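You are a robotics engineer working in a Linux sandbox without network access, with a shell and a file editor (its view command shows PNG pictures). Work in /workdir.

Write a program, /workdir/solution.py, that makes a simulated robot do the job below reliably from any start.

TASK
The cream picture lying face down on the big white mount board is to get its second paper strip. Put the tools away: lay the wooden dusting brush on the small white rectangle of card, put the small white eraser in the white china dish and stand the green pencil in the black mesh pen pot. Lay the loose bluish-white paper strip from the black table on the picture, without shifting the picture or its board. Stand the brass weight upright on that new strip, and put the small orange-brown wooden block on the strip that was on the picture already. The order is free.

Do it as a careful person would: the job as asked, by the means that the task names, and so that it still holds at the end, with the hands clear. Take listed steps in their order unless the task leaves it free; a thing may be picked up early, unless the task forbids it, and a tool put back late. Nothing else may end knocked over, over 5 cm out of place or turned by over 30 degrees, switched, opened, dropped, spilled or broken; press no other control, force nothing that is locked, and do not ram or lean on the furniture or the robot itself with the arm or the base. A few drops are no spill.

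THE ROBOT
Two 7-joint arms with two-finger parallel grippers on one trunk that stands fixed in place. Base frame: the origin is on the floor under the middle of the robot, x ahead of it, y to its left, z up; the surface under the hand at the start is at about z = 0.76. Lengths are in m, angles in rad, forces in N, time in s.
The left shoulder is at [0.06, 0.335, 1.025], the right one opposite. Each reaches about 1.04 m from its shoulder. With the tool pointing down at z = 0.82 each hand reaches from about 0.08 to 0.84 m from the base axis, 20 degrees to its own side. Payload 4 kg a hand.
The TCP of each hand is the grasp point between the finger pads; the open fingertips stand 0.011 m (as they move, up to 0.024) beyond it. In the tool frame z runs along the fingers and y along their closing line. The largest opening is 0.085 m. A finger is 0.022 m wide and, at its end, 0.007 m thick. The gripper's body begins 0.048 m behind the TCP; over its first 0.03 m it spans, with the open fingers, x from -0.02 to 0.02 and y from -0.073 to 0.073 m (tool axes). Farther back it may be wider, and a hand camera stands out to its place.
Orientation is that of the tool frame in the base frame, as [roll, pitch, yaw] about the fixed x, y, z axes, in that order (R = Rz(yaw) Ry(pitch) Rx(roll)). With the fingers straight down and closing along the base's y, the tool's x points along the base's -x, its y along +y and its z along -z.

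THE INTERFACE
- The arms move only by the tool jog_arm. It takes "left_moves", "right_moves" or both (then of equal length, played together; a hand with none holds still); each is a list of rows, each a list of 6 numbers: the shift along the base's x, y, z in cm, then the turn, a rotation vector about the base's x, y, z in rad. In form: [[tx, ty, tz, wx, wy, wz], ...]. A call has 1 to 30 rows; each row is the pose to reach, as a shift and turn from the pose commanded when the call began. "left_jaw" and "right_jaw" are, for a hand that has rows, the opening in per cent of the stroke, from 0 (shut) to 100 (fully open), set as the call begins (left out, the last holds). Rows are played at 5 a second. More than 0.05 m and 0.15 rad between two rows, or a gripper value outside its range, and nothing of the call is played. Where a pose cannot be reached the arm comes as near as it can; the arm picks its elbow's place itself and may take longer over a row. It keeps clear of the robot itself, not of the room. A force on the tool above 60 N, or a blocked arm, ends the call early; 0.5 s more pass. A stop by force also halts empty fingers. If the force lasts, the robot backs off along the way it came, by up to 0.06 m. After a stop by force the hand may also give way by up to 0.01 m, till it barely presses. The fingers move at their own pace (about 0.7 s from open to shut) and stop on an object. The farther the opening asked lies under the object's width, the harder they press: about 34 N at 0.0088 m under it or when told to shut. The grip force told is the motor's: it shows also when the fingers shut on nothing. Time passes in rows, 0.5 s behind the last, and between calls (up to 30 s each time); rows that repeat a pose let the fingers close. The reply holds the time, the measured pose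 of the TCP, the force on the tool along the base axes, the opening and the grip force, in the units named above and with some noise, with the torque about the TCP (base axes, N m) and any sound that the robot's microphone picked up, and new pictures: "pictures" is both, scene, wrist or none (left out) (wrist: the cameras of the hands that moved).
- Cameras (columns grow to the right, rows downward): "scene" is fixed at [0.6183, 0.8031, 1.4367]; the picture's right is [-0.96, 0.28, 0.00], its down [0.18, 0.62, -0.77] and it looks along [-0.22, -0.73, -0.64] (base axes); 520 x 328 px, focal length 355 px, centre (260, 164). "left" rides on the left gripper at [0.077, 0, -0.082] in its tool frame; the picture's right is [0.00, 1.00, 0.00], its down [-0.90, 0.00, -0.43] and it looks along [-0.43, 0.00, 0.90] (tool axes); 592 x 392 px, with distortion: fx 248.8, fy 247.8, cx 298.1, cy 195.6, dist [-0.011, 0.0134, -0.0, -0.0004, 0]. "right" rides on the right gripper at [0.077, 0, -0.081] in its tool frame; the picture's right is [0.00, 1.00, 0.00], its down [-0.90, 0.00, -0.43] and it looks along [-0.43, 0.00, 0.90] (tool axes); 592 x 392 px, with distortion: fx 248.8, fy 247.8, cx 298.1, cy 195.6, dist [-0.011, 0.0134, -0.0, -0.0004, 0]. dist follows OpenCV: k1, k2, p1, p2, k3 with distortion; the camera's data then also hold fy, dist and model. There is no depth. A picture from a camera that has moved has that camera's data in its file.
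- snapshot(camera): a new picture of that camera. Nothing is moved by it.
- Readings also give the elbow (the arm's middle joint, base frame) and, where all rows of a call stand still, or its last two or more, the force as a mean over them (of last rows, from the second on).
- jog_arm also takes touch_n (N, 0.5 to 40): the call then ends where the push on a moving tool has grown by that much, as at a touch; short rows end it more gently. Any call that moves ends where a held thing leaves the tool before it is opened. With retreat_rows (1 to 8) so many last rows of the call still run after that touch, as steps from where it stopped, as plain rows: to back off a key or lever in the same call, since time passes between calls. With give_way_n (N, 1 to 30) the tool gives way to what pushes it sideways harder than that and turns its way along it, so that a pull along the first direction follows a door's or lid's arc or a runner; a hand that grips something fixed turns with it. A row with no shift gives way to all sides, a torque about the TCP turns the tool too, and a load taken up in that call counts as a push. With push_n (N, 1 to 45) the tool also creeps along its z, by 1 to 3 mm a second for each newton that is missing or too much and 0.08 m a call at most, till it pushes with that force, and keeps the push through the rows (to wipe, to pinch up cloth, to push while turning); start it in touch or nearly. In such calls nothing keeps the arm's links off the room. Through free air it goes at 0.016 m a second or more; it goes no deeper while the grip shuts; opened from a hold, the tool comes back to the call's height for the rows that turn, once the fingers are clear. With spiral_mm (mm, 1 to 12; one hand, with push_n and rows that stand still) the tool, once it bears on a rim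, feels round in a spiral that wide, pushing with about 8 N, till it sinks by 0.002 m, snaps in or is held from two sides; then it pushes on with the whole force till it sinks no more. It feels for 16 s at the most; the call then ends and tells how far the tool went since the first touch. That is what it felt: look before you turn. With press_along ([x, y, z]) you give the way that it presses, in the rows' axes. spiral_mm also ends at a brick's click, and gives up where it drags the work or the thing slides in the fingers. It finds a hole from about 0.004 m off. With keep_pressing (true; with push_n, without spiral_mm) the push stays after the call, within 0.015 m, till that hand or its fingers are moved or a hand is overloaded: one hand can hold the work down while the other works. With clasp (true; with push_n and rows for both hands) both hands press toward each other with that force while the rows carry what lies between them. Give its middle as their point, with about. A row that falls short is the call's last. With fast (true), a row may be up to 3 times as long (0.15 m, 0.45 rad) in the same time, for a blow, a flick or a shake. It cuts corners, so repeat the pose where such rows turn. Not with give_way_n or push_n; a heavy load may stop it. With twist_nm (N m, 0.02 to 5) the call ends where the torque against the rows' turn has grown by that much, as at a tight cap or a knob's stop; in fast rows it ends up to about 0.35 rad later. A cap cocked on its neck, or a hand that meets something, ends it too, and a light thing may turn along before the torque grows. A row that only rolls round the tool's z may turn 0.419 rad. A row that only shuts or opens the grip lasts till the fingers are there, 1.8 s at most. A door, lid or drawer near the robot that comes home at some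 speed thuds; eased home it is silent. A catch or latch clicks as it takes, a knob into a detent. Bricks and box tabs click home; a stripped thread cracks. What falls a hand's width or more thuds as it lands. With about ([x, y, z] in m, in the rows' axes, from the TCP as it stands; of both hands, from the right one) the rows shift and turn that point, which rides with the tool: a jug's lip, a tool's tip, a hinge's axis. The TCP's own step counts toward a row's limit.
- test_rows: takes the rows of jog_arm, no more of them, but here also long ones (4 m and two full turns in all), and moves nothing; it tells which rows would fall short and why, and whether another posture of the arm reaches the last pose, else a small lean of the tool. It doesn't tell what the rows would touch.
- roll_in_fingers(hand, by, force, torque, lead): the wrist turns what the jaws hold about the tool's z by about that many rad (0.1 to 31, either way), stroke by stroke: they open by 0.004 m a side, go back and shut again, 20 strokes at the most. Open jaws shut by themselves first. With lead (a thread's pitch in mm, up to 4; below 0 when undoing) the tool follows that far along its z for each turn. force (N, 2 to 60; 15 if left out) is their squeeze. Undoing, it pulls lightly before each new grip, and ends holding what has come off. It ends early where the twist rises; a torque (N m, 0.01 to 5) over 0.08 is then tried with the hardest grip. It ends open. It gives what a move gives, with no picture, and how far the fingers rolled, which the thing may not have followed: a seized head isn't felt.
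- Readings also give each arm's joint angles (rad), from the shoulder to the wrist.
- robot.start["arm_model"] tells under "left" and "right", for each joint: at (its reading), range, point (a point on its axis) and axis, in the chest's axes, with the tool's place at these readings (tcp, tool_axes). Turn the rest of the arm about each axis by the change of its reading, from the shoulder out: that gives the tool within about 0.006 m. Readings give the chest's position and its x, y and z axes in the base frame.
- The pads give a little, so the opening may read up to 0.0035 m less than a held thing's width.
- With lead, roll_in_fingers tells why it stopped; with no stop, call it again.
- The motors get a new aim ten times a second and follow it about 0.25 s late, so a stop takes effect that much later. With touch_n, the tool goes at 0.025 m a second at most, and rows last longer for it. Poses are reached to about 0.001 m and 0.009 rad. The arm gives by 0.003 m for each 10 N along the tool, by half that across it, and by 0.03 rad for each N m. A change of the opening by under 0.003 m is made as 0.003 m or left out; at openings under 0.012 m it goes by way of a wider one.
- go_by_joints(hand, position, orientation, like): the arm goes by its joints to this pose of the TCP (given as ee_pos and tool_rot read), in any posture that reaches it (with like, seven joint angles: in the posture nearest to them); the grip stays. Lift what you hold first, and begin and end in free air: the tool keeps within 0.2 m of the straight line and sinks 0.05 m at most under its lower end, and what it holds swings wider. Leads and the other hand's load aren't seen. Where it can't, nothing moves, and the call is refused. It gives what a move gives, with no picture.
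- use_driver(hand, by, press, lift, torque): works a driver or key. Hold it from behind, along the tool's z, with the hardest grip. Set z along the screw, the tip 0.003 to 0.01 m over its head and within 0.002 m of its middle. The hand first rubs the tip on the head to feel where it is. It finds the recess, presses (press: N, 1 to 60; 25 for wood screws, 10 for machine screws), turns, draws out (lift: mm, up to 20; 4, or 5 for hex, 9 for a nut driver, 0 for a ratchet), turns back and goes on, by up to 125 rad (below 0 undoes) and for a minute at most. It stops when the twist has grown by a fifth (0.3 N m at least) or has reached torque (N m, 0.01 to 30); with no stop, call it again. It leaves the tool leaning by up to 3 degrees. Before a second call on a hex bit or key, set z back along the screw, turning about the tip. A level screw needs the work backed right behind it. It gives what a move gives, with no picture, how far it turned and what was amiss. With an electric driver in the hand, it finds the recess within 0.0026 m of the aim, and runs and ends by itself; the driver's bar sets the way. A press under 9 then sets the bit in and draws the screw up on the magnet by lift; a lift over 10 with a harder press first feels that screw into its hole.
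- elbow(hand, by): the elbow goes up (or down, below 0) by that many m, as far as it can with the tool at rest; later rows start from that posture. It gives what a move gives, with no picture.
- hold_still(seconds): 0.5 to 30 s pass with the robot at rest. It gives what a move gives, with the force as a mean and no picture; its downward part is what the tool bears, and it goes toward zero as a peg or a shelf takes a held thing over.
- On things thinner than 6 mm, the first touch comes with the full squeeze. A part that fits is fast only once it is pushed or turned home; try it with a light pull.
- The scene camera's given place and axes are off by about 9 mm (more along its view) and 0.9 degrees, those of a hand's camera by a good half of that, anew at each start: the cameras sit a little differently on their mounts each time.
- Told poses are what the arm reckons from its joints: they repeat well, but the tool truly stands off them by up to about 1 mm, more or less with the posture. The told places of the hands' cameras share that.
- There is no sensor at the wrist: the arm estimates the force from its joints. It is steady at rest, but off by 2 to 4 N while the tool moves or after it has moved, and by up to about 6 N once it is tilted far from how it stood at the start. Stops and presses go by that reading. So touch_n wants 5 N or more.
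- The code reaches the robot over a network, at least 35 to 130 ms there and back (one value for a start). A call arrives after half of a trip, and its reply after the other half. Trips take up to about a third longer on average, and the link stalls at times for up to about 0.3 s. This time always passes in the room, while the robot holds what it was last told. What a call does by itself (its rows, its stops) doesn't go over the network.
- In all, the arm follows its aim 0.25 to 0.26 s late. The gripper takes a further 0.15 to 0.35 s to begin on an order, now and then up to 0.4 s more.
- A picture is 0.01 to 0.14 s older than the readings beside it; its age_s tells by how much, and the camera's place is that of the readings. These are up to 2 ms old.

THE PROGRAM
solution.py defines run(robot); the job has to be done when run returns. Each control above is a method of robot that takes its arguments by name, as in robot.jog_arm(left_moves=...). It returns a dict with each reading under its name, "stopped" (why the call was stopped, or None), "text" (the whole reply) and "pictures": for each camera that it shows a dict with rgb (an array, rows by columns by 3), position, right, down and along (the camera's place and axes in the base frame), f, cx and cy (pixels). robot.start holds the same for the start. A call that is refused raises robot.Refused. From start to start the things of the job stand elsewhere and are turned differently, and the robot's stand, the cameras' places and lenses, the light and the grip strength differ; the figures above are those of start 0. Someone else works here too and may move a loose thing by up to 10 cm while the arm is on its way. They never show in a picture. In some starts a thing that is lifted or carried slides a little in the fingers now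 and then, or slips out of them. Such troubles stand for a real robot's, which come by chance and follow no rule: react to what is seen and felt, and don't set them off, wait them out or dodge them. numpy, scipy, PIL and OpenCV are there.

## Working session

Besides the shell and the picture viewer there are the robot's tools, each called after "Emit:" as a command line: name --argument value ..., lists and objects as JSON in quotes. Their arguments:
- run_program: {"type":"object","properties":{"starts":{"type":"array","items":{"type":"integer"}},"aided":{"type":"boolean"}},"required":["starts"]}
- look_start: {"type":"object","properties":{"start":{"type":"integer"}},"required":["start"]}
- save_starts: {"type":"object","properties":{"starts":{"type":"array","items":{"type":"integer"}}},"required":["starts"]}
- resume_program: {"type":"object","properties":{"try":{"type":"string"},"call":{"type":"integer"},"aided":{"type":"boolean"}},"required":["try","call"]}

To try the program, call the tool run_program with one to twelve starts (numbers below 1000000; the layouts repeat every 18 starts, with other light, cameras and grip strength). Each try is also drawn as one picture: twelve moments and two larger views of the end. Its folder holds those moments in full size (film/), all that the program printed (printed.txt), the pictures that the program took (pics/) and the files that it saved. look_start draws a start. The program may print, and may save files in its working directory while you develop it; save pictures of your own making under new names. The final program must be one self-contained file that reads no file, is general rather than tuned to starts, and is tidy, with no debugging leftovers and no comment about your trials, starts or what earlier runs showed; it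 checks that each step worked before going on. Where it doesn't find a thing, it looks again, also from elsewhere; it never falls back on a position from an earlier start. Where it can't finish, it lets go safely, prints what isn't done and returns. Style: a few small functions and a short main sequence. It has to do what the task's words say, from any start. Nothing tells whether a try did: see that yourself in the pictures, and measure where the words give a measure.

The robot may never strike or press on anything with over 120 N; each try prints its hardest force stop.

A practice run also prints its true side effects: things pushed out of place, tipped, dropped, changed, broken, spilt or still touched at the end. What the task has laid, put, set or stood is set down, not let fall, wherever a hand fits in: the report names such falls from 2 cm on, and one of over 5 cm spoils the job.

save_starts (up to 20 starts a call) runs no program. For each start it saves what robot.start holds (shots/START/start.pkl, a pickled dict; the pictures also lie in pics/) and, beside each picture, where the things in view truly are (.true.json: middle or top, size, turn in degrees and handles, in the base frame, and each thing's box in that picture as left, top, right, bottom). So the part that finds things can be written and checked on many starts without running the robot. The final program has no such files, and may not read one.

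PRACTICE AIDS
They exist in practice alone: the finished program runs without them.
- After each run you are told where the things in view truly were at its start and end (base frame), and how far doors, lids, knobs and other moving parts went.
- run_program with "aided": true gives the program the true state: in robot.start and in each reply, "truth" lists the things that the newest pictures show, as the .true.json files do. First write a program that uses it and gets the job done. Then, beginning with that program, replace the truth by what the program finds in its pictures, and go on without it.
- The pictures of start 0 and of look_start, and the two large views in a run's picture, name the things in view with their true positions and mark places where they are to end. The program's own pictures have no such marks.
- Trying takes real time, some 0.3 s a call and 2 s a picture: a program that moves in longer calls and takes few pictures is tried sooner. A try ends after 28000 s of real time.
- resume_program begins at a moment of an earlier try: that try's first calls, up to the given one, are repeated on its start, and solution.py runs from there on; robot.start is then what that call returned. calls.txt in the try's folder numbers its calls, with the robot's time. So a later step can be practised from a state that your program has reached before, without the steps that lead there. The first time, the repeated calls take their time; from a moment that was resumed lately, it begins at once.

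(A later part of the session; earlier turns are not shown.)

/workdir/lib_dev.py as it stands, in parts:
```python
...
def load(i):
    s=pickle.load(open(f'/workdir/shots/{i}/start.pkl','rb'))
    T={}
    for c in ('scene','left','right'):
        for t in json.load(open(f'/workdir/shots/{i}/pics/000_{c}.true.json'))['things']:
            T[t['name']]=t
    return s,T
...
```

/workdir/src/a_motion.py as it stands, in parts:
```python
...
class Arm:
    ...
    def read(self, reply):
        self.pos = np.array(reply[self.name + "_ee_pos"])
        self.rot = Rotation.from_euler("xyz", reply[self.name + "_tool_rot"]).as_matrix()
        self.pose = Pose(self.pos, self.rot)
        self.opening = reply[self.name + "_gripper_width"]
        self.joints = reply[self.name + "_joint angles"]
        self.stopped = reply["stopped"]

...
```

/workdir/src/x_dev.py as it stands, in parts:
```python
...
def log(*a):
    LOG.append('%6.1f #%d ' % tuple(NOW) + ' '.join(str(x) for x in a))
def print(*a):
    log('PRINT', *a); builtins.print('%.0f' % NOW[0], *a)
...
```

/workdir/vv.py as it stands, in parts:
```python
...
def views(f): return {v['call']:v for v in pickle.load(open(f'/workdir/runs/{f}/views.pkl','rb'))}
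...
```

```bash
cd /workdir && for s in 46 48 51 55 59 52; do echo == $s; grep -n "truth paper strip\|'left_jaw': 75\|'right_jaw': 75" runs/027_start$s/log.txt | cut -c1-170; done; sed -n '/locate loose strip moved/,/PLAN weight/p' runs/027_start59/log.txt | cut -c1-170; cat runs/027_start59/printed.txt
```

```text
== 46
104: 177.0 #80 jog_arm l 6 {'push_n': 8, 'left_jaw': 75.3} [0.3272, 0.0758, 0.7781] w0.0647 F [-1, 1, 9] q [0.7, 0.6, -0.0, 2.1, 0.0, 0.4, -0.8] 
105: 177.0 #80    truth paper strip [0.33, -0.03, 0.76] -> [0.329, -0.023, 0.764] yaw None None tilt None 0.785
107: 178.0 #81    truth paper strip [0.329, -0.023, 0.764] -> [0.329, -0.021, 0.764] yaw None None tilt None 0.785
110: 184.4 #83    truth paper strip [0.329, -0.021, 0.764] -> [0.33, -0.018, 0.765] yaw None None tilt None 0.788
112: 185.6 #84    truth paper strip [0.33, -0.018, 0.765] -> [0.329, -0.018, 0.767] yaw None None tilt None 0.794
114: 191.2 #85    truth paper strip [0.329, -0.018, 0.767] -> [0.329, -0.016, 0.766] yaw None None tilt None 0.795
116: 192.6 #86    truth paper strip [0.329, -0.016, 0.766] -> [0.329, -0.014, 0.771] yaw None None tilt None 0.808
118: 199.2 #87    truth paper strip [0.329, -0.014, 0.771] -> [0.357, 0.337, 0.773] yaw None None tilt None 0.811
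120: 200.5 #88    truth paper strip [0.357, 0.337, 0.773] -> [0.36, 0.383, 0.773] yaw None None tilt None 0.813
122: 201.9 #89    truth paper strip [0.36, 0.383, 0.773] -> [0.36, 0.38, 0.769] yaw None None tilt None 0.8
124: 203.3 #90    truth paper strip [0.36, 0.38, 0.769] -> [0.361, 0.368, 0.761] yaw None None tilt None 0.763
145: 228.7 #106 jog_arm l 1 {'left_jaw': 75.3} [0.3609, 0.3678, 0.79] w0.0640 F [-1, -1, 0] q [-0.0, 0.5, 0.1, 2.3, -0.2, 0.3, 0.2] 
== 48
103: 165.9 #80 jog_arm l 6 {'push_n': 8, 'left_jaw': 75.3} [0.3287, -0.0244, 0.7787] w0.0649 F [-1, 3, 8] q [0.9, 0.7, -0.0, 1.9, 0.0, 0.6, -1.0] 
104: 165.9 #80    truth paper strip [0.33, -0.13, 0.76] -> [0.33, -0.122, 0.764] yaw None None tilt None 0.786
107: 167.8 #82    truth paper strip [0.33, -0.122, 0.764] -> [0.33, -0.122, 0.766] yaw None None tilt None 0.789
109: 173.4 #83    truth paper strip [0.33, -0.122, 0.766] -> [0.33, -0.118, 0.765] yaw None None tilt None 0.791
111: 174.4 #84    truth paper strip [0.33, -0.118, 0.765] -> [0.33, -0.118, 0.767] yaw None None tilt None 0.795
113: 180.1 #85    truth paper strip [0.33, -0.118, 0.767] -> [0.33, -0.116, 0.767] yaw None None tilt None 0.795
115: 181.5 #86    truth paper strip [0.33, -0.116, 0.767] -> [0.33, -0.114, 0.771] yaw None None tilt None 0.808
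117: 188.1 #87    truth paper strip [0.33, -0.114, 0.771] -> [0.352, 0.238, 0.773] yaw None None tilt None 0.812
119: 189.6 #88    truth paper strip [0.352, 0.238, 0.773] -> [0.359, 0.286, 0.773] yaw None None tilt None 0.813
121: 191.0 #89    truth paper strip [0.359, 0.286, 0.773] -> [0.36, 0.283, 0.769] yaw None None tilt None 0.8
123: 192.5 #90    truth paper strip [0.36, 0.283, 0.769] -> [0.36, 0.272, 0.761] yaw None None tilt None 0.763
144: 216.4 #106 jog_arm l 1 {'left_jaw': 75.3} [0.3619, 0.2743, 0.7905] w0.0643 F [-2, 0, 0] q [0.3, 0.5, 0.1, 2.3, -0.2, 0.4, -0.0] 
== 51
102: 168.7 #79 jog_arm l 6 {'push_n': 8, 'left_jaw': 75.3} [0.3773, -0.0255, 0.7777] w0.0648 F [2, 1, 6] q [0.8, 0.7, 0.0, 1.8, 0.0, 0.6, -0.9] 
103: 168.7 #79    truth paper strip [0.38, -0.13, 0.76] -> [0.384, -0.121, 0.764] yaw None None tilt None 0.789
105: 169.6 #80    truth paper strip [0.384, -0.121, 0.764] -> [0.382, -0.122, 0.765] yaw None None tilt None 0.79
108: 171.7 #82    truth paper strip [0.382, -0.122, 0.765] -> [0.38, -0.123, 0.764] yaw None None tilt None 0.787
111: 178.3 #84    truth paper strip [0.38, -0.123, 0.764] -> [0.38, -0.121, 0.765] yaw None None tilt None 0.792
113: 179.7 #85    truth paper strip [0.38, -0.121, 0.765] -> [0.38, -0.119, 0.769] yaw None None tilt None 0.802
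115: 186.4 #86    truth paper strip [0.38, -0.119, 0.769] -> [0.396, 0.233, 0.772] yaw None None tilt None 0.811
117: 187.7 #87    truth paper strip [0.396, 0.233, 0.772] -> [0.396, 0.279, 0.771] yaw None None tilt None 0.813
119: 189.1 #88    truth paper strip [0.396, 0.279, 0.771] -> [0.399, 0.276, 0.766] yaw None None tilt None 0.797
121: 190.5 #89    truth paper strip [0.399, 0.276, 0.766] -> [0.402, 0.266, 0.763] yaw None None tilt None 0.773
137: 210.4 #102 jog_arm l 1 {'left_jaw': 75.3} [0.5061, 0.1499, 0.8107] w0.0637 F [1, 0, 2] q [0.4, 0.7, 0.0, 1.7, -0.0, 0.7, 0.1] 
164: 236.6 #122 jog_arm l 1 {'left_jaw': 75.3} [0.4024, 0.2642, 0.7898] w0.0644 F [1, 1, 1] q [0.2, 0.5, 0.0, 2.2, -0.0, 0.4, -0.0] 
== 55
102: 167.3 #79 jog_arm l 6 {'push_n': 8, 'left_jaw': 75.3} [0.3774, -0.0253, 0.7782] w0.0644 F [1, 1, 6] q [0.8, 0.7, -0.0, 1.8, 0.0, 0.6, -0.9] 
103: 167.3 #79    truth paper strip [0.38, -0.13, 0.76] -> [0.38, -0.123, 0.764] yaw None None tilt None 0.787
105: 168.3 #80    truth paper strip [0.38, -0.123, 0.764] -> [0.379, -0.122, 0.765] yaw None None tilt None 0.788
108: 170.7 #82    truth paper strip [0.379, -0.122, 0.765] -> [0.377, -0.122, 0.764] yaw None None tilt None 0.789
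111: 177.4 #84    truth paper strip [0.377, -0.122, 0.764] -> [0.378, -0.12, 0.765] yaw None None tilt None 0.793
113: 178.8 #85    truth paper strip [0.378, -0.12, 0.765] -> [0.378, -0.118, 0.769] yaw None None tilt None 0.804
115: 185.3 #86    truth paper strip [0.378, -0.118, 0.769] -> [0.401, 0.235, 0.772] yaw None None tilt None 0.81
117: 186.7 #87    truth paper strip [0.401, 0.235, 0.772] -> [0.407, 0.282, 0.772] yaw None None tilt None 0.811
119: 188.0 #88    truth paper strip [0.407, 0.282, 0.772] -> [0.406, 0.279, 0.767] yaw None None tilt None 0.798
121: 189.8 #89    truth paper strip [0.406, 0.279, 0.767] -> [0.405, 0.267, 0.763] yaw None None tilt None 0.772
144: 214.7 #106 jog_arm l 1 {'left_jaw': 75.3} [0.4045, 0.2662, 0.7896] w0.0644 F [0, 0, 0] q [0.3, 0.5, 0.2, 2.2, -0.2, 0.4, -0.0] 
== 59
101: 165.7 #78 jog_arm l 6 {'push_n': 8, 'left_jaw': 75.3} [0.3791, -0.0252, 0.7785] w0.0647 F [-1, 2, 8] q [0.8, 0.7, -0.0, 1.7, -0.0, 0.7, -0.9] 
102: 165.7 #78    truth paper strip [0.38, -0.13, 0.76] -> [0.382, -0.123, 0.764] yaw None None tilt None 0.786
105: 167.7 #80    truth paper strip [0.382, -0.123, 0.764] -> [0.381, -0.122, 0.765] yaw None None tilt None 0.788
107: 169.2 #81    truth paper strip [0.381, -0.122, 0.765] -> [0.38, -0.12, 0.765] yaw None None tilt None 0.791
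111: 177.3 #84    truth paper strip [0.38, -0.12, 0.765] -> [0.38, -0.118, 0.77] yaw None None tilt None 0.805
113: 183.9 #85    truth paper strip [0.38, -0.118, 0.77] -> [0.385, 0.232, 0.77] yaw None None tilt None 0.812
115: 185.3 #86    truth paper strip [0.385, 0.232, 0.77] -> [0.39, 0.279, 0.771] yaw None None tilt None 0.813
117: 186.7 #87    truth paper strip [0.39, 0.279, 0.771] -> [0.399, 0.274, 0.766] yaw None None tilt None 0.795
119: 188.1 #88    truth paper strip [0.399, 0.274, 0.766] -> [0.4, 0.27, 0.763] yaw None None tilt None 0.776
140: 214.5 #104 jog_arm l 1 {'left_jaw': 75.3} [0.3992, 0.2684, 0.7901] w0.0640 F [-2, 0, -1] q [0.1, 0.5, -0.1, 2.2, 0.1, 0.4, -0.2] 
== 52
103: 163.6 #79 jog_arm l 6 {'push_n': 8, 'left_jaw': 75.3} [0.4281, -0.0755, 0.7771] w0.0655 F [1, -1, 9] q [0.8, 0.8, 0.0, 1.5, -0.0, 0.8, -0.8] 
104: 163.6 #79    truth paper strip [0.43, -0.18, 0.76] -> [0.431, -0.175, 0.764] yaw None None tilt None 0.785
107: 165.5 #81    truth paper strip [0.431, -0.175, 0.764] -> [0.43, -0.173, 0.764] yaw None None tilt None 0.786
110: 168.3 #83    truth paper strip [0.43, -0.173, 0.764] -> [0.43, -0.171, 0.765] yaw None None tilt None 0.79
113: 175.2 #85    truth paper strip [0.43, -0.171, 0.765] -> [0.43, -0.167, 0.769] yaw None None tilt None 0.804
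115: 181.9 #86    truth paper strip [0.43, -0.167, 0.769] -> [0.451, 0.184, 0.772] yaw None None tilt None 0.811
117: 183.3 #87    truth paper strip [0.451, 0.184, 0.772] -> [0.455, 0.232, 0.772] yaw None None tilt None 0.812
119: 184.7 #88    truth paper strip [0.455, 0.232, 0.772] -> [0.455, 0.229, 0.767] yaw None None tilt None 0.799
121: 186.1 #89    truth paper strip [0.455, 0.229, 0.767] -> [0.454, 0.215, 0.762] yaw None None tilt None 0.768
142: 216.0 #105 jog_arm l 1 {'left_jaw': 75.3} [0.4551, 0.2157, 0.7916] w0.0644 F [0, -1, 1] q [-0.1, 0.8, -0.6, 1.8, 0.5, 0.8, -0.7] 
 154.6 #71   locate loose strip moved 0.0025 score 0.85 [0.3807, -0.1298] yaw 92 err 0.7 0.2
 156.6 #72 jog_arm l 6 {'left_jaw': 100.0} [0.3769, -0.0246, 0.8307] w0.0852 F [-3, 0, -2] q [0.8, 0.6, -0.0, 1.7, -0.0, 0.8, -0.9] 
 156.6 #73   locate loose strip moved 0.0008 score 0.52 [0.3807, -0.1303] yaw 92 err 0.7 -0.3
 157.6 #74 jog_arm l 1 {'left_jaw': 100.0} [0.3773, -0.0251, 0.8218] w0.0852 F [-2, 0, 0] q [0.8, 0.7, -0.0, 1.7, 0.0, 0.8, -0.9] 
 160.0 #75 jog_arm l 9 {'touch_n': 8} [0.3763, -0.0259, 0.7792] w0.0852 F [-1, 0, 0] q [0.8, 0.7, -0.0, 1.8, -0.0, 0.6, -0.9] 
 162.0 #76 jog_arm l 8 {'touch_n': 5} [0.3772, -0.0252, 0.7717] w0.0852 F [-3, 1, -1] q [0.8, 0.8, -0.0, 1.7, -0.0, 0.6, -0.9] stopped in row 7 (left hand): the force on 
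 162.9 #77 jog_arm l 2 {'push_n': 8} [0.3773, -0.0253, 0.7713] w0.0855 F [-5, 3, 11] q [0.8, 0.8, -0.0, 1.7, -0.0, 0.6, -0.9] 
 165.7 #78 jog_arm l 6 {'push_n': 8, 'left_jaw': 75.3} [0.3791, -0.0252, 0.7785] w0.0647 F [-1, 2, 8] q [0.8, 0.7, -0.0, 1.7, -0.0, 0.7, -0.9] 
 165.7 #78    truth paper strip [0.38, -0.13, 0.76] -> [0.382, -0.123, 0.764] yaw None None tilt None 0.786
 166.7 #79 jog_arm l 2 {} [0.3777, -0.0256, 0.7789] w0.0636 F [-2, -1, 0] q [0.8, 0.7, -0.0, 1.7, -0.0, 0.7, -0.9] 
 167.7 #80 jog_arm l 2 {} [0.3771, -0.0253, 0.7808] w0.0636 F [-2, 0, -1] q [0.8, 0.7, -0.0, 1.7, -0.0, 0.7, -0.9] 
 167.7 #80    truth paper strip [0.382, -0.123, 0.764] -> [0.381, -0.122, 0.765] yaw None None tilt None 0.788
 169.2 #81 jog_arm l 1 {'left_jaw': 67.1} [0.3774, -0.0252, 0.781] w0.0568 F [-3, -1, 1] q [0.8, 0.7, -0.0, 1.7, -0.0, 0.7, -0.9] 
 169.2 #81    truth paper strip [0.381, -0.122, 0.765] -> [0.38, -0.12, 0.765] yaw None None tilt None 0.791
 170.4 #82 jog_arm l 3 {} [0.3775, -0.0252, 0.7857] w0.0568 F [-2, -1, 0] q [0.8, 0.7, -0.0, 1.7, -0.0, 0.7, -0.9] 
 176.0 #83 jog_arm l 1 {'left_jaw': 58.8} [0.3775, -0.0252, 0.7857] w0.0480 F [-2, -1, 0] q [0.8, 0.7, -0.0, 1.7, -0.0, 0.7, -0.9] 
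 177.3 #84 jog_arm l 4 {} [0.3776, -0.0255, 0.7978] w0.0480 F [-2, 0, 0] q [0.8, 0.7, -0.0, 1.7, -0.0, 0.7, -0.9] 
 177.3 #84    truth paper strip [0.38, -0.12, 0.765] -> [0.38, -0.118, 0.77] yaw None None tilt None 0.805
 183.9 #85 jog_arm l 30 {} [0.4023, 0.3254, 0.8024] w0.0480 F [-1, -1, -1] q [-0.1, 0.5, -0.1, 2.2, 0.1, 0.5, -0.1] 
 183.9 #85    truth paper strip [0.38, -0.118, 0.77] -> [0.385, 0.232, 0.77] yaw None None tilt None 0.812
 185.3 #86 jog_arm l 4 {} [0.4064, 0.3722, 0.8035] w0.0480 F [-2, -2, -1] q [-0.2, 0.5, -0.1, 2.2, 0.1, 0.5, 0.0] 
 185.3 #86    truth paper strip [0.385, 0.232, 0.77] -> [0.39, 0.279, 0.771] yaw None None tilt None 0.813
 186.7 #87 jog_arm l 4 {} [0.4064, 0.3723, 0.7895] w0.0480 F [-3, 0, 0] q [-0.2, 0.6, -0.1, 2.2, 0.1, 0.4, 0.0] 
 186.7 #87    truth paper strip [0.39, 0.279, 0.771] -> [0.399, 0.274, 0.766] yaw None None tilt None 0.795
 188.1 #88 jog_arm l 1 {'left_jaw': 100.0} [0.4063, 0.3725, 0.7905] w0.0848 F [-1, 0, 0] q [-0.2, 0.5, -0.1, 2.2, 0.1, 0.4, 0.0] 
 188.1 #88    truth paper strip [0.399, 0.274, 0.766] -> [0.4, 0.27, 0.763] yaw None None tilt None 0.776
 189.7 #89 jog_arm l 5 {} [0.4063, 0.373, 0.83] w0.0848 F [-2, -1, 0] q [-0.2, 0.4, -0.1, 2.1, 0.1, 0.6, 0.0] 
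 190.9 #90 jog_arm l 3 {} [0.4065, 0.3722, 0.9431] w0.0848 F [-2, 0, 0] q [-0.2, 0.2, -0.1, 2.0, 0.0, 0.9, 0.1] 
 192.7 #91 go_by_joints l 0 {} [0.4088, 0.2679, 0.9688] w0.0848 F [-2, -1, -1] q [0.2, 0.2, -0.0, 1.9, 0.0, 1.0, 0.0] 
 192.7 #92   locate second strip moved 0.0244 score 0.69 [0.3996, 0.2686] yaw 87 err -0.4 -1.4
 192.7 #92   locate board moved 0.0029 score 0.73 [0.4269, 0.2685] yaw 92 err 0.9 0.5
 192.7 #92 PLAN weight left cost 0.74 Hold(along=0, width=0.05, tips=0.004, cost=0.0) pitch 0.00 tilt 0.00
293 All done.
```

View /workdir/runs/027_start59/film.png

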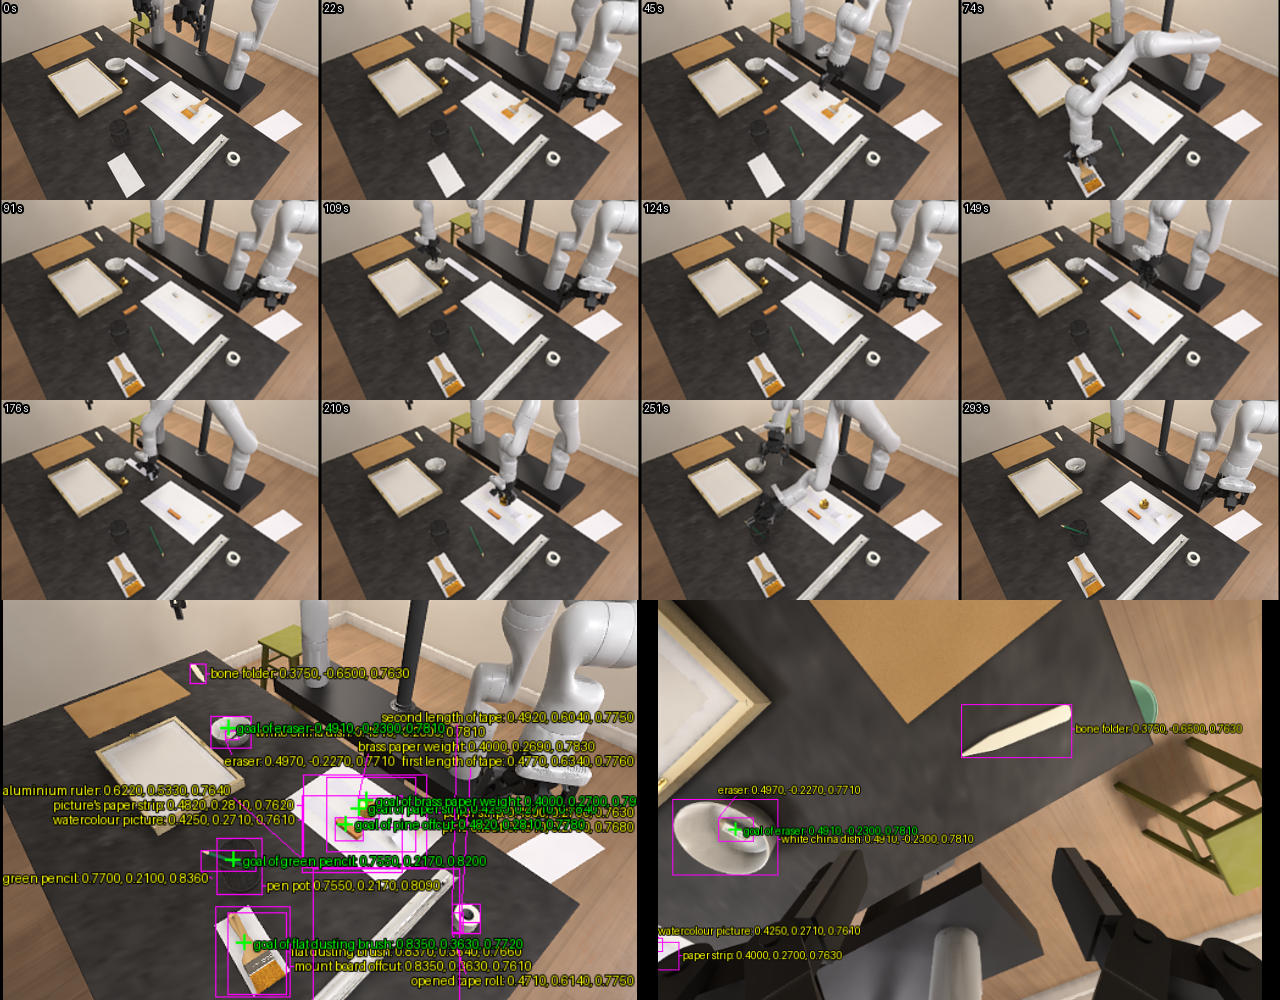

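```bash
cd /workdir && ls; ls runs | tr '\n' ' '; cat vv.py; ls runs/027_start59/pics | tail -30
```

```text
base_exp.py
exp_strip.py
exp_strip2.py
exp_strip3.py
lib_dev.py
mk.sh
mkby.py
mke.py
mont.py
old
pics
runs
shots
solution.py
src
start0
stats.py
t1.py
tb.py
tbo.py
tc.py
td.py
td2.py
td3.py
te.py
te2.py
ter.py
ter2.py
ter3.py
ter4.py
ter5.py
tik.py
tm.py
tp.py
tpn.py
tpn2.py
tq.py
tq2.py
ts.py
tsum.py
tv.py
tx.py
tx2.py
v
vv.py
002_start0 003_start0 004_start0 005_start0 006_start0 007_start0 008_start0 008_start17 008_start6 008_start8 009_start0 009_start8 010_start1 010_start2 010_start3 010_start4 010_start5 010_start6 011_start3 012_start3 013_start10 013_start11 013_start7 013_start9 014_start11 015_start12 015_start13 015_start14 015_start15 016_start12 016_start13 016_start15 016_start16 017_start16 017_start18 017_start19 017_start4 018_start16 018_start20 018_start21 018_start4 019_start20 019_start4 020_start20 020_start4 021_start20 021_start4 022_start25 022_start28 022_start35 023_start16 023_start20 023_start23 023_start4 024_start42 024_start44 024_start47 024_start49 024_start50 024_start53 025_start36 025_start37 025_start38 025_start39 025_start42 025_start49 026_start39 026_start40 026_start41 026_start43 026_start45 026_start46 027_start46 027_start48 027_start51 027_start52 027_start54 027_start55 027_start56 027_start57 027_start58 027_start59 # vv.py folder cols scale call... [map names]: montage of saved views
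import sys,pickle,types,numpy as np,cv2
from lib_dev import save
from tp import M
from M import *
class A: pass
def view_of(v):
    a=A(); a.pos,a.rot,a.opening,a.load,a.mount=v['pos'],v['rot'],v['opening'],v['load'],v['mount']; a.pose=Pose(a.pos,a.rot); a.name=v['hand']
    w=View(v['pic'],a); w.call=v['call']; w.truth=v['truth']; w.at=v['at']; return w
def views(f): return {v['call']:v for v in pickle.load(open(f'/workdir/runs/{f}/views.pkl','rb'))}
if __name__=='__main__':
    cols,sc=int(sys.argv[1]),float(sys.argv[2]); ims=[]
    for a in sys.argv[3:]:
        if '_' in a: V=views(a); continue
        c,*maps=a.split(':'); w=view_of(V[int(c)])
        im=w.picture['rgb'].copy(); im[(w.clear>0)^(cv2.erode(w.clear,np.ones((3,3)))>0)]=(255,0,0)
        for im in [im]+[(np.dstack([w.map(m) for m in (n.split('+')*3)[:3]])*255).astype('u1') for n in maps]:
            im=cv2.resize(im,None,fx=sc,fy=sc,interpolation=cv2.INTER_AREA if sc<1 else cv2.INTER_CUBIC); cv2.putText(im,a,(4,14),0,0.5,(255,255,0),1); ims.append(im)
    while len(ims)%cols: ims.append(ims[0]*0)
    save('m.png',np.vstack([np.hstack(ims[i:i+cols]) for i in range(0,len(ims),cols)]))
119_left.json
119_left.png
121_left.json
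121_left.png
127_left.json
127_left.png
135_left.json
135_left.png
138_left.json
138_left.png
140_left.json
140_left.png
147_right.json
147_right.png
153_right.json
153_right.png
162_left.json
162_left.png
164_left.json
164_left.png
167_right.json
167_right.png
171_left.json
171_left.png
173_left.json
173_left.png
175_left.json
175_left.png
177_left.json
177_left.png
```

```bash
cd /workdir && python3 - <<'E'
import pickle,glob,numpy as np
for d in sorted(glob.glob('runs/0[12]*_start*')):
    try:
        V=pickle.load(open(d+'/views.pkl','rb'))
        t=V[-1]['truth']
        s=t['paper strip']
    except Exception as e: continue
    if s['centre'][1]>0.1:
        import re
        L=open(d+'/log.txt').read()
        ws=re.findall(r"'left_jaw': (58.8|52.9|67.1)\} \S+ \S+ (\S+)\] w(\S+)",L)
        print(d, s['centre'], 'top',s.get('top_z'), 'open',s.get('lies_open'), [w for w in ws if float(w[1])<0.8])
E
```

```text
runs/010_start1 [0.41, 0.271, 0.761] top 0.763 open 1.0 []
runs/010_start2 [0.407, 0.318, 0.761] top 0.765 open 1.0 []
runs/010_start3 [0.462, 0.223, 0.761] top 0.763 open 1.0 []
runs/010_start4 [0.362, 0.22, 0.761] top 0.763 open 1.0 []
runs/010_start5 [0.411, 0.273, 0.761] top 0.763 open 1.0 []
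runs/010_start6 [0.356, 0.174, 0.762] top 0.767 open 1.0 []
runs/013_start10 [0.362, 0.371, 0.761] top 0.763 open 1.0 []
runs/013_start11 [0.46, 0.174, 0.761] top 0.763 open 1.0 []
runs/013_start7 [0.409, 0.324, 0.761] top 0.763 open 1.0 []
runs/013_start9 [0.361, 0.224, 0.761] top 0.763 open 1.0 []
runs/015_start13 [0.36, 0.274, 0.761] top 0.764 open 1.0 []
runs/015_start14 [0.415, 0.383, 0.762] top 0.767 open 1.0 []
runs/015_start15 [0.411, 0.227, 0.766] top 0.776 open 0.99 []
runs/016_start12 [0.361, 0.274, 0.761] top 0.763 open 1.0 []
runs/016_start13 [0.361, 0.275, 0.761] top 0.763 open 1.0 []
runs/016_start15 [0.417, 0.266, 0.762] top 0.766 open 1.0 []
runs/016_start16 [0.464, 0.216, 0.765] top 0.786 open 1.0 []
runs/017_start18 [0.359, 0.223, 0.761] top 0.763 open 1.0 []
runs/017_start19 [0.411, 0.274, 0.761] top 0.763 open 1.0 []
runs/018_start16 [0.46, 0.222, 0.761] top 0.764 open 1.0 []
runs/018_start20 [0.409, 0.323, 0.761] top 0.765 open 1.0 []
runs/018_start21 [0.459, 0.222, 0.761] top 0.763 open 1.0 []
runs/018_start4 [0.351, 0.222, 0.763] top 0.776 open 1.0 []
runs/023_start16 [0.458, 0.217, 0.762] top 0.772 open 1.0 [('67.1', '0.7816', '0.0542'), ('58.8', '0.7858', '0.0483'), ('67.1', '0.7816', '0.0560'), ('52.9', '0.7861', '0.0430')]
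runs/023_start20 [0.409, 0.316, 0.761] top 0.763 open 1.0 [('67.1', '0.7811', '0.0566'), ('58.8', '0.7841', '0.0495')]
runs/023_start23 [0.41, 0.267, 0.761] top 0.764 open 1.0 [('67.1', '0.7817', '0.0555'), ('58.8', '0.7855', '0.0495')]
runs/023_start4 [0.361, 0.219, 0.763] top 0.773 open 1.0 [('67.1', '0.7814', '0.0555'), ('58.8', '0.7851', '0.0504'), ('67.1', '0.7809', '0.0537'), ('52.9', '0.7847', '0.0432')]
runs/024_start42 [0.362, 0.172, 0.761] top 0.763 open 1.0 [('67.1', '0.7811', '0.0560'), ('58.8', '0.7851', '0.0480')]
runs/024_start44 [0.46, 0.215, 0.762] top 0.766 open 1.0 [('67.1', '0.7817', '0.0547'), ('58.8', '0.7857', '0.0468')]
runs/024_start47 [0.458, 0.167, 0.763] top 0.772 open 1.0 [('67.1', '0.781', '0.0560'), ('58.8', '0.7841', '0.0464')]
runs/024_start49 [0.358, 0.268, 0.761] top 0.763 open 1.0 [('67.1', '0.782', '0.0571'), ('58.8', '0.7846', '0.0501')]
runs/024_start50 [0.41, 0.371, 0.762] top 0.765 open 1.0 [('67.1', '0.7813', '0.0561'), ('58.8', '0.7854', '0.0491')]
runs/024_start53 [0.509, 0.317, 0.761] top 0.763 open 1.0 [('67.1', '0.7815', '0.0560'), ('58.8', '0.7857', '0.0488')]
runs/025_start36 [0.363, 0.22, 0.761] top 0.763 open 1.0 [('67.1', '0.7808', '0.0564'), ('58.8', '0.785', '0.0483')]
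runs/025_start37 [0.411, 0.268, 0.762] top 0.77 open 1.0 [('67.1', '0.7818', '0.0552'), ('58.8', '0.7856', '0.0492')]
runs/025_start38 [0.41, 0.318, 0.762] top 0.766 open 1.0 [('67.1', '0.7818', '0.0568'), ('58.8', '0.7846', '0.0499')]
runs/025_start39 [0.459, 0.221, 0.761] top 0.763 open 1.0 [('67.1', '0.7807', '0.0555'), ('58.8', '0.7854', '0.0495')]
runs/025_start42 [0.363, 0.169, 0.761] top 0.763 open 1.0 [('67.1', '0.7812', '0.0560'), ('58.8', '0.7852', '0.0480')]
runs/025_start49 [0.353, 0.263, 0.763] top 0.771 open 1.0 [('67.1', '0.7824', '0.0563'), ('58.8', '0.7853', '0.0504')]
runs/026_start39 [0.46, 0.222, 0.761] top 0.763 open 1.0 [('67.1', '0.7819', '0.0552'), ('58.8', '0.7857', '0.0492')]
runs/026_start40 [0.363, 0.22, 0.761] top 0.763 open 1.0 [('67.1', '0.7811', '0.0576'), ('58.8', '0.7853', '0.0496')]
runs/026_start41 [0.4, 0.267, 0.762] top 0.768 open 1.0 [('67.1', '0.7811', '0.0544'), ('58.8', '0.7858', '0.0500')]
runs/026_start43 [0.411, 0.321, 0.762] top 0.766 open 1.0 [('67.1', '0.7817', '0.0557'), ('58.8', '0.7846', '0.0497')]
runs/026_start45 [0.359, 0.218, 0.761] top 0.764 open 1.0 [('67.1', '0.7812', '0.0563'), ('58.8', '0.7852', '0.0497')]
runs/027_start46 [0.361, 0.368, 0.761] top 0.763 open 1.0 [('67.1', '0.7808', '0.0536'), ('58.8', '0.7856', '0.0484')]
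runs/027_start48 [0.36, 0.272, 0.761] top 0.763 open 1.0 [('67.1', '0.7822', '0.0537'), ('58.8', '0.786', '0.0483')]
runs/027_start51 [0.402, 0.266, 0.763] top 0.773 open 1.0 [('67.1', '0.7811', '0.0544'), ('58.8', '0.785', '0.0497')]
runs/027_start52 [0.454, 0.215, 0.762] top 0.768 open 1.0 [('67.1', '0.7803', '0.0550'), ('58.8', '0.784', '0.0484')]
runs/027_start54 [0.359, 0.228, 0.762] top 0.768 open 1.0 [('67.1', '0.7815', '0.0568'), ('58.8', '0.7864', '0.0496'), ('67.1', '0.7819', '0.0568'), ('52.9', '0.7866', '0.0440'), ('67.1', '0.7822', '0.0540'), ('52.9', '0.7866', '0.0440')]
runs/027_start55 [0.405, 0.267, 0.763] top 0.772 open 1.0 [('67.1', '0.7811', '0.0545'), ('58.8', '0.7848', '0.0481')]
runs/027_start56 [0.412, 0.317, 0.762] top 0.768 open 1.0 [('67.1', '0.7814', '0.0567'), ('58.8', '0.7857', '0.0496')]
runs/027_start57 [0.459, 0.218, 0.762] top 0.767 open 1.0 [('67.1', '0.7817', '0.0556'), ('58.8', '0.786', '0.0492')]
runs/027_start58 [0.359, 0.219, 0.762] top 0.769 open 1.0 [('67.1', '0.7821', '0.0540'), ('58.8', '0.7857', '0.0479')]
runs/027_start59 [0.4, 0.27, 0.763] top 0.776 open 1.0 [('67.1', '0.781', '0.0568'), ('58.8', '0.7857', '0.0480')]
```

```bash
cd /workdir && python3 vv.py 2 1.2 027_start59 92 71 027_start51 93 027_start46 94 2>&1 | tail -3; grep -n "locate second strip moved" runs/027_start51/log.txt runs/027_start46/log.txt | head -4; cat exp_strip3.py | head -80; ls old
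```

```text
runs/027_start51/log.txt:125: 195.1 #93   locate second strip moved 0.0143 score 0.71 [0.4019, 0.2649] yaw 90 err -0.1 -1.1
runs/027_start51/log.txt:143: 215.9 #107   locate second strip moved 0.0003 score 0.72 [0.4018, 0.2647] yaw 90 err -1.2 -1.3
runs/027_start51/log.txt:146: 217.4 #109   locate second strip moved 0.0039 score 0.42 [0.4029, 0.2672] yaw 90 err -0.1 1.2
runs/027_start51/log.txt:157: 230.7 #118   locate second strip moved 0.0036 score 0.37 [0.4019, 0.2645] yaw 90 err -1.1 -1.5

import pickle
def run(robot):
    T = {}
    class R:
        start = robot.start; Refused = robot.Refused
        def __getattr__(s, n):
            def call(**k):
                r = getattr(robot, n)(**k); T.update({t['name']: t for t in r.get('truth') or []}); return r
            return call
    rb = R(); arm = Arm(rb, 'left'); right = Arm(rb, 'right')
    right.swing(right.shoulder + [0.34, -0.25, 0], attitude(-0.6))
    series = SERIES['%.4f' % robot.start['left_ee_pos'][0]] if isinstance(SERIES, dict) else SERIES
    rb.snapshot(camera='scene')
    home = T['paper strip']['centre'][1]
    def st():
        t = T['paper strip']; c = np.array(t['own_corners'])
        return 'top%.0f len%.0f' % ((t['top_z'] - 0.76) * 1e3, np.linalg.norm(c[0] - c[1]) * 1e3)
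    for n, (lead, arch, stages, step) in enumerate(series):
        c = np.array(T['paper strip']['own_corners']); a, b = (c[0] + c[3]) / 2, (c[1] + c[2]) / 2
        sg = 1 if (a + b)[1] / 2 < home + 0.015 else -1
        e, o = (a, b) if sg > 0 else (b, a)
        u = (e - o) * [1, 1, 0]; u /= np.linalg.norm(u)
        p = on_table(e - u * (0.1485 - lead / 1e3)) + UP * finger_reach(STROKE)
        start = Pose(p, turn(np.cross(UP, u) * 0.01) @ attitude(bearing(u) - sg * np.pi / 2))
        if arm.pos[2] > 1: arm.swing(*start.raised(0.15))
        arm.move(arm.pose.raised(0.03), start.raised(0.07), start.raised(0.03))
        arm.move(start.raised(0.008), step=0.005, touch_n=8)
        arm.move(start.raised(-0.008), step=0.002, touch_n=5)
        arm.jog([[0] * 6] * 2, push_n=8)
        arm.jog([[0] * 6] * 6, arch / 1e3, push_n=8)
        tip = lambda: arm.pos[2] - finger_reach(arm.opening)
        floor = tip()
        out = ['%+d %d %d %s:' % (sg, lead, arch, stages), st()]
        arm.jog([[0, 0, 0.25, 0, 0, 0], [0, 0, 0.5, 0, 0, 0]]); out += ['| h%.0f' % ((tip() - floor) * 1e3), st()]
        for h, w in stages:
            arm.move(arm.pose.raised(floor + h / 1e3 + finger_reach(w / 1e3) - arm.pos[2]), step=0.002)
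            s1 = st().split()[1]; arm.grip(w / 1e3); out += ['| %s h%.0f' % (s1, (tip() - floor) * 1e3), st()]
        longer = finger_reach(arm.opening) - finger_reach(STROKE)
        ok = arm.move(start.raised(longer + 0.016), step=0.004)
        end = Pose(start.pos + u * 0.09, start.rot)
        ok = ok and arm.move(end.raised(longer + 0.02), step=step); out += ['| draw', st()]
        ok = ok and T['paper strip']['top_z'] > 0.79
        if ok: arm.move(end.raised(longer + 0.009), step=0.004)
        arm.grip(STROKE); arm.move(arm.pose.raised(0.04), step=0.01)
        print(*[x.replace('top', '').replace(' len', '/').replace('len', '') for x in out], 'OK' if ok else 'SLIP', '| rel', st())
src_v1
src_v2
src_v3
```

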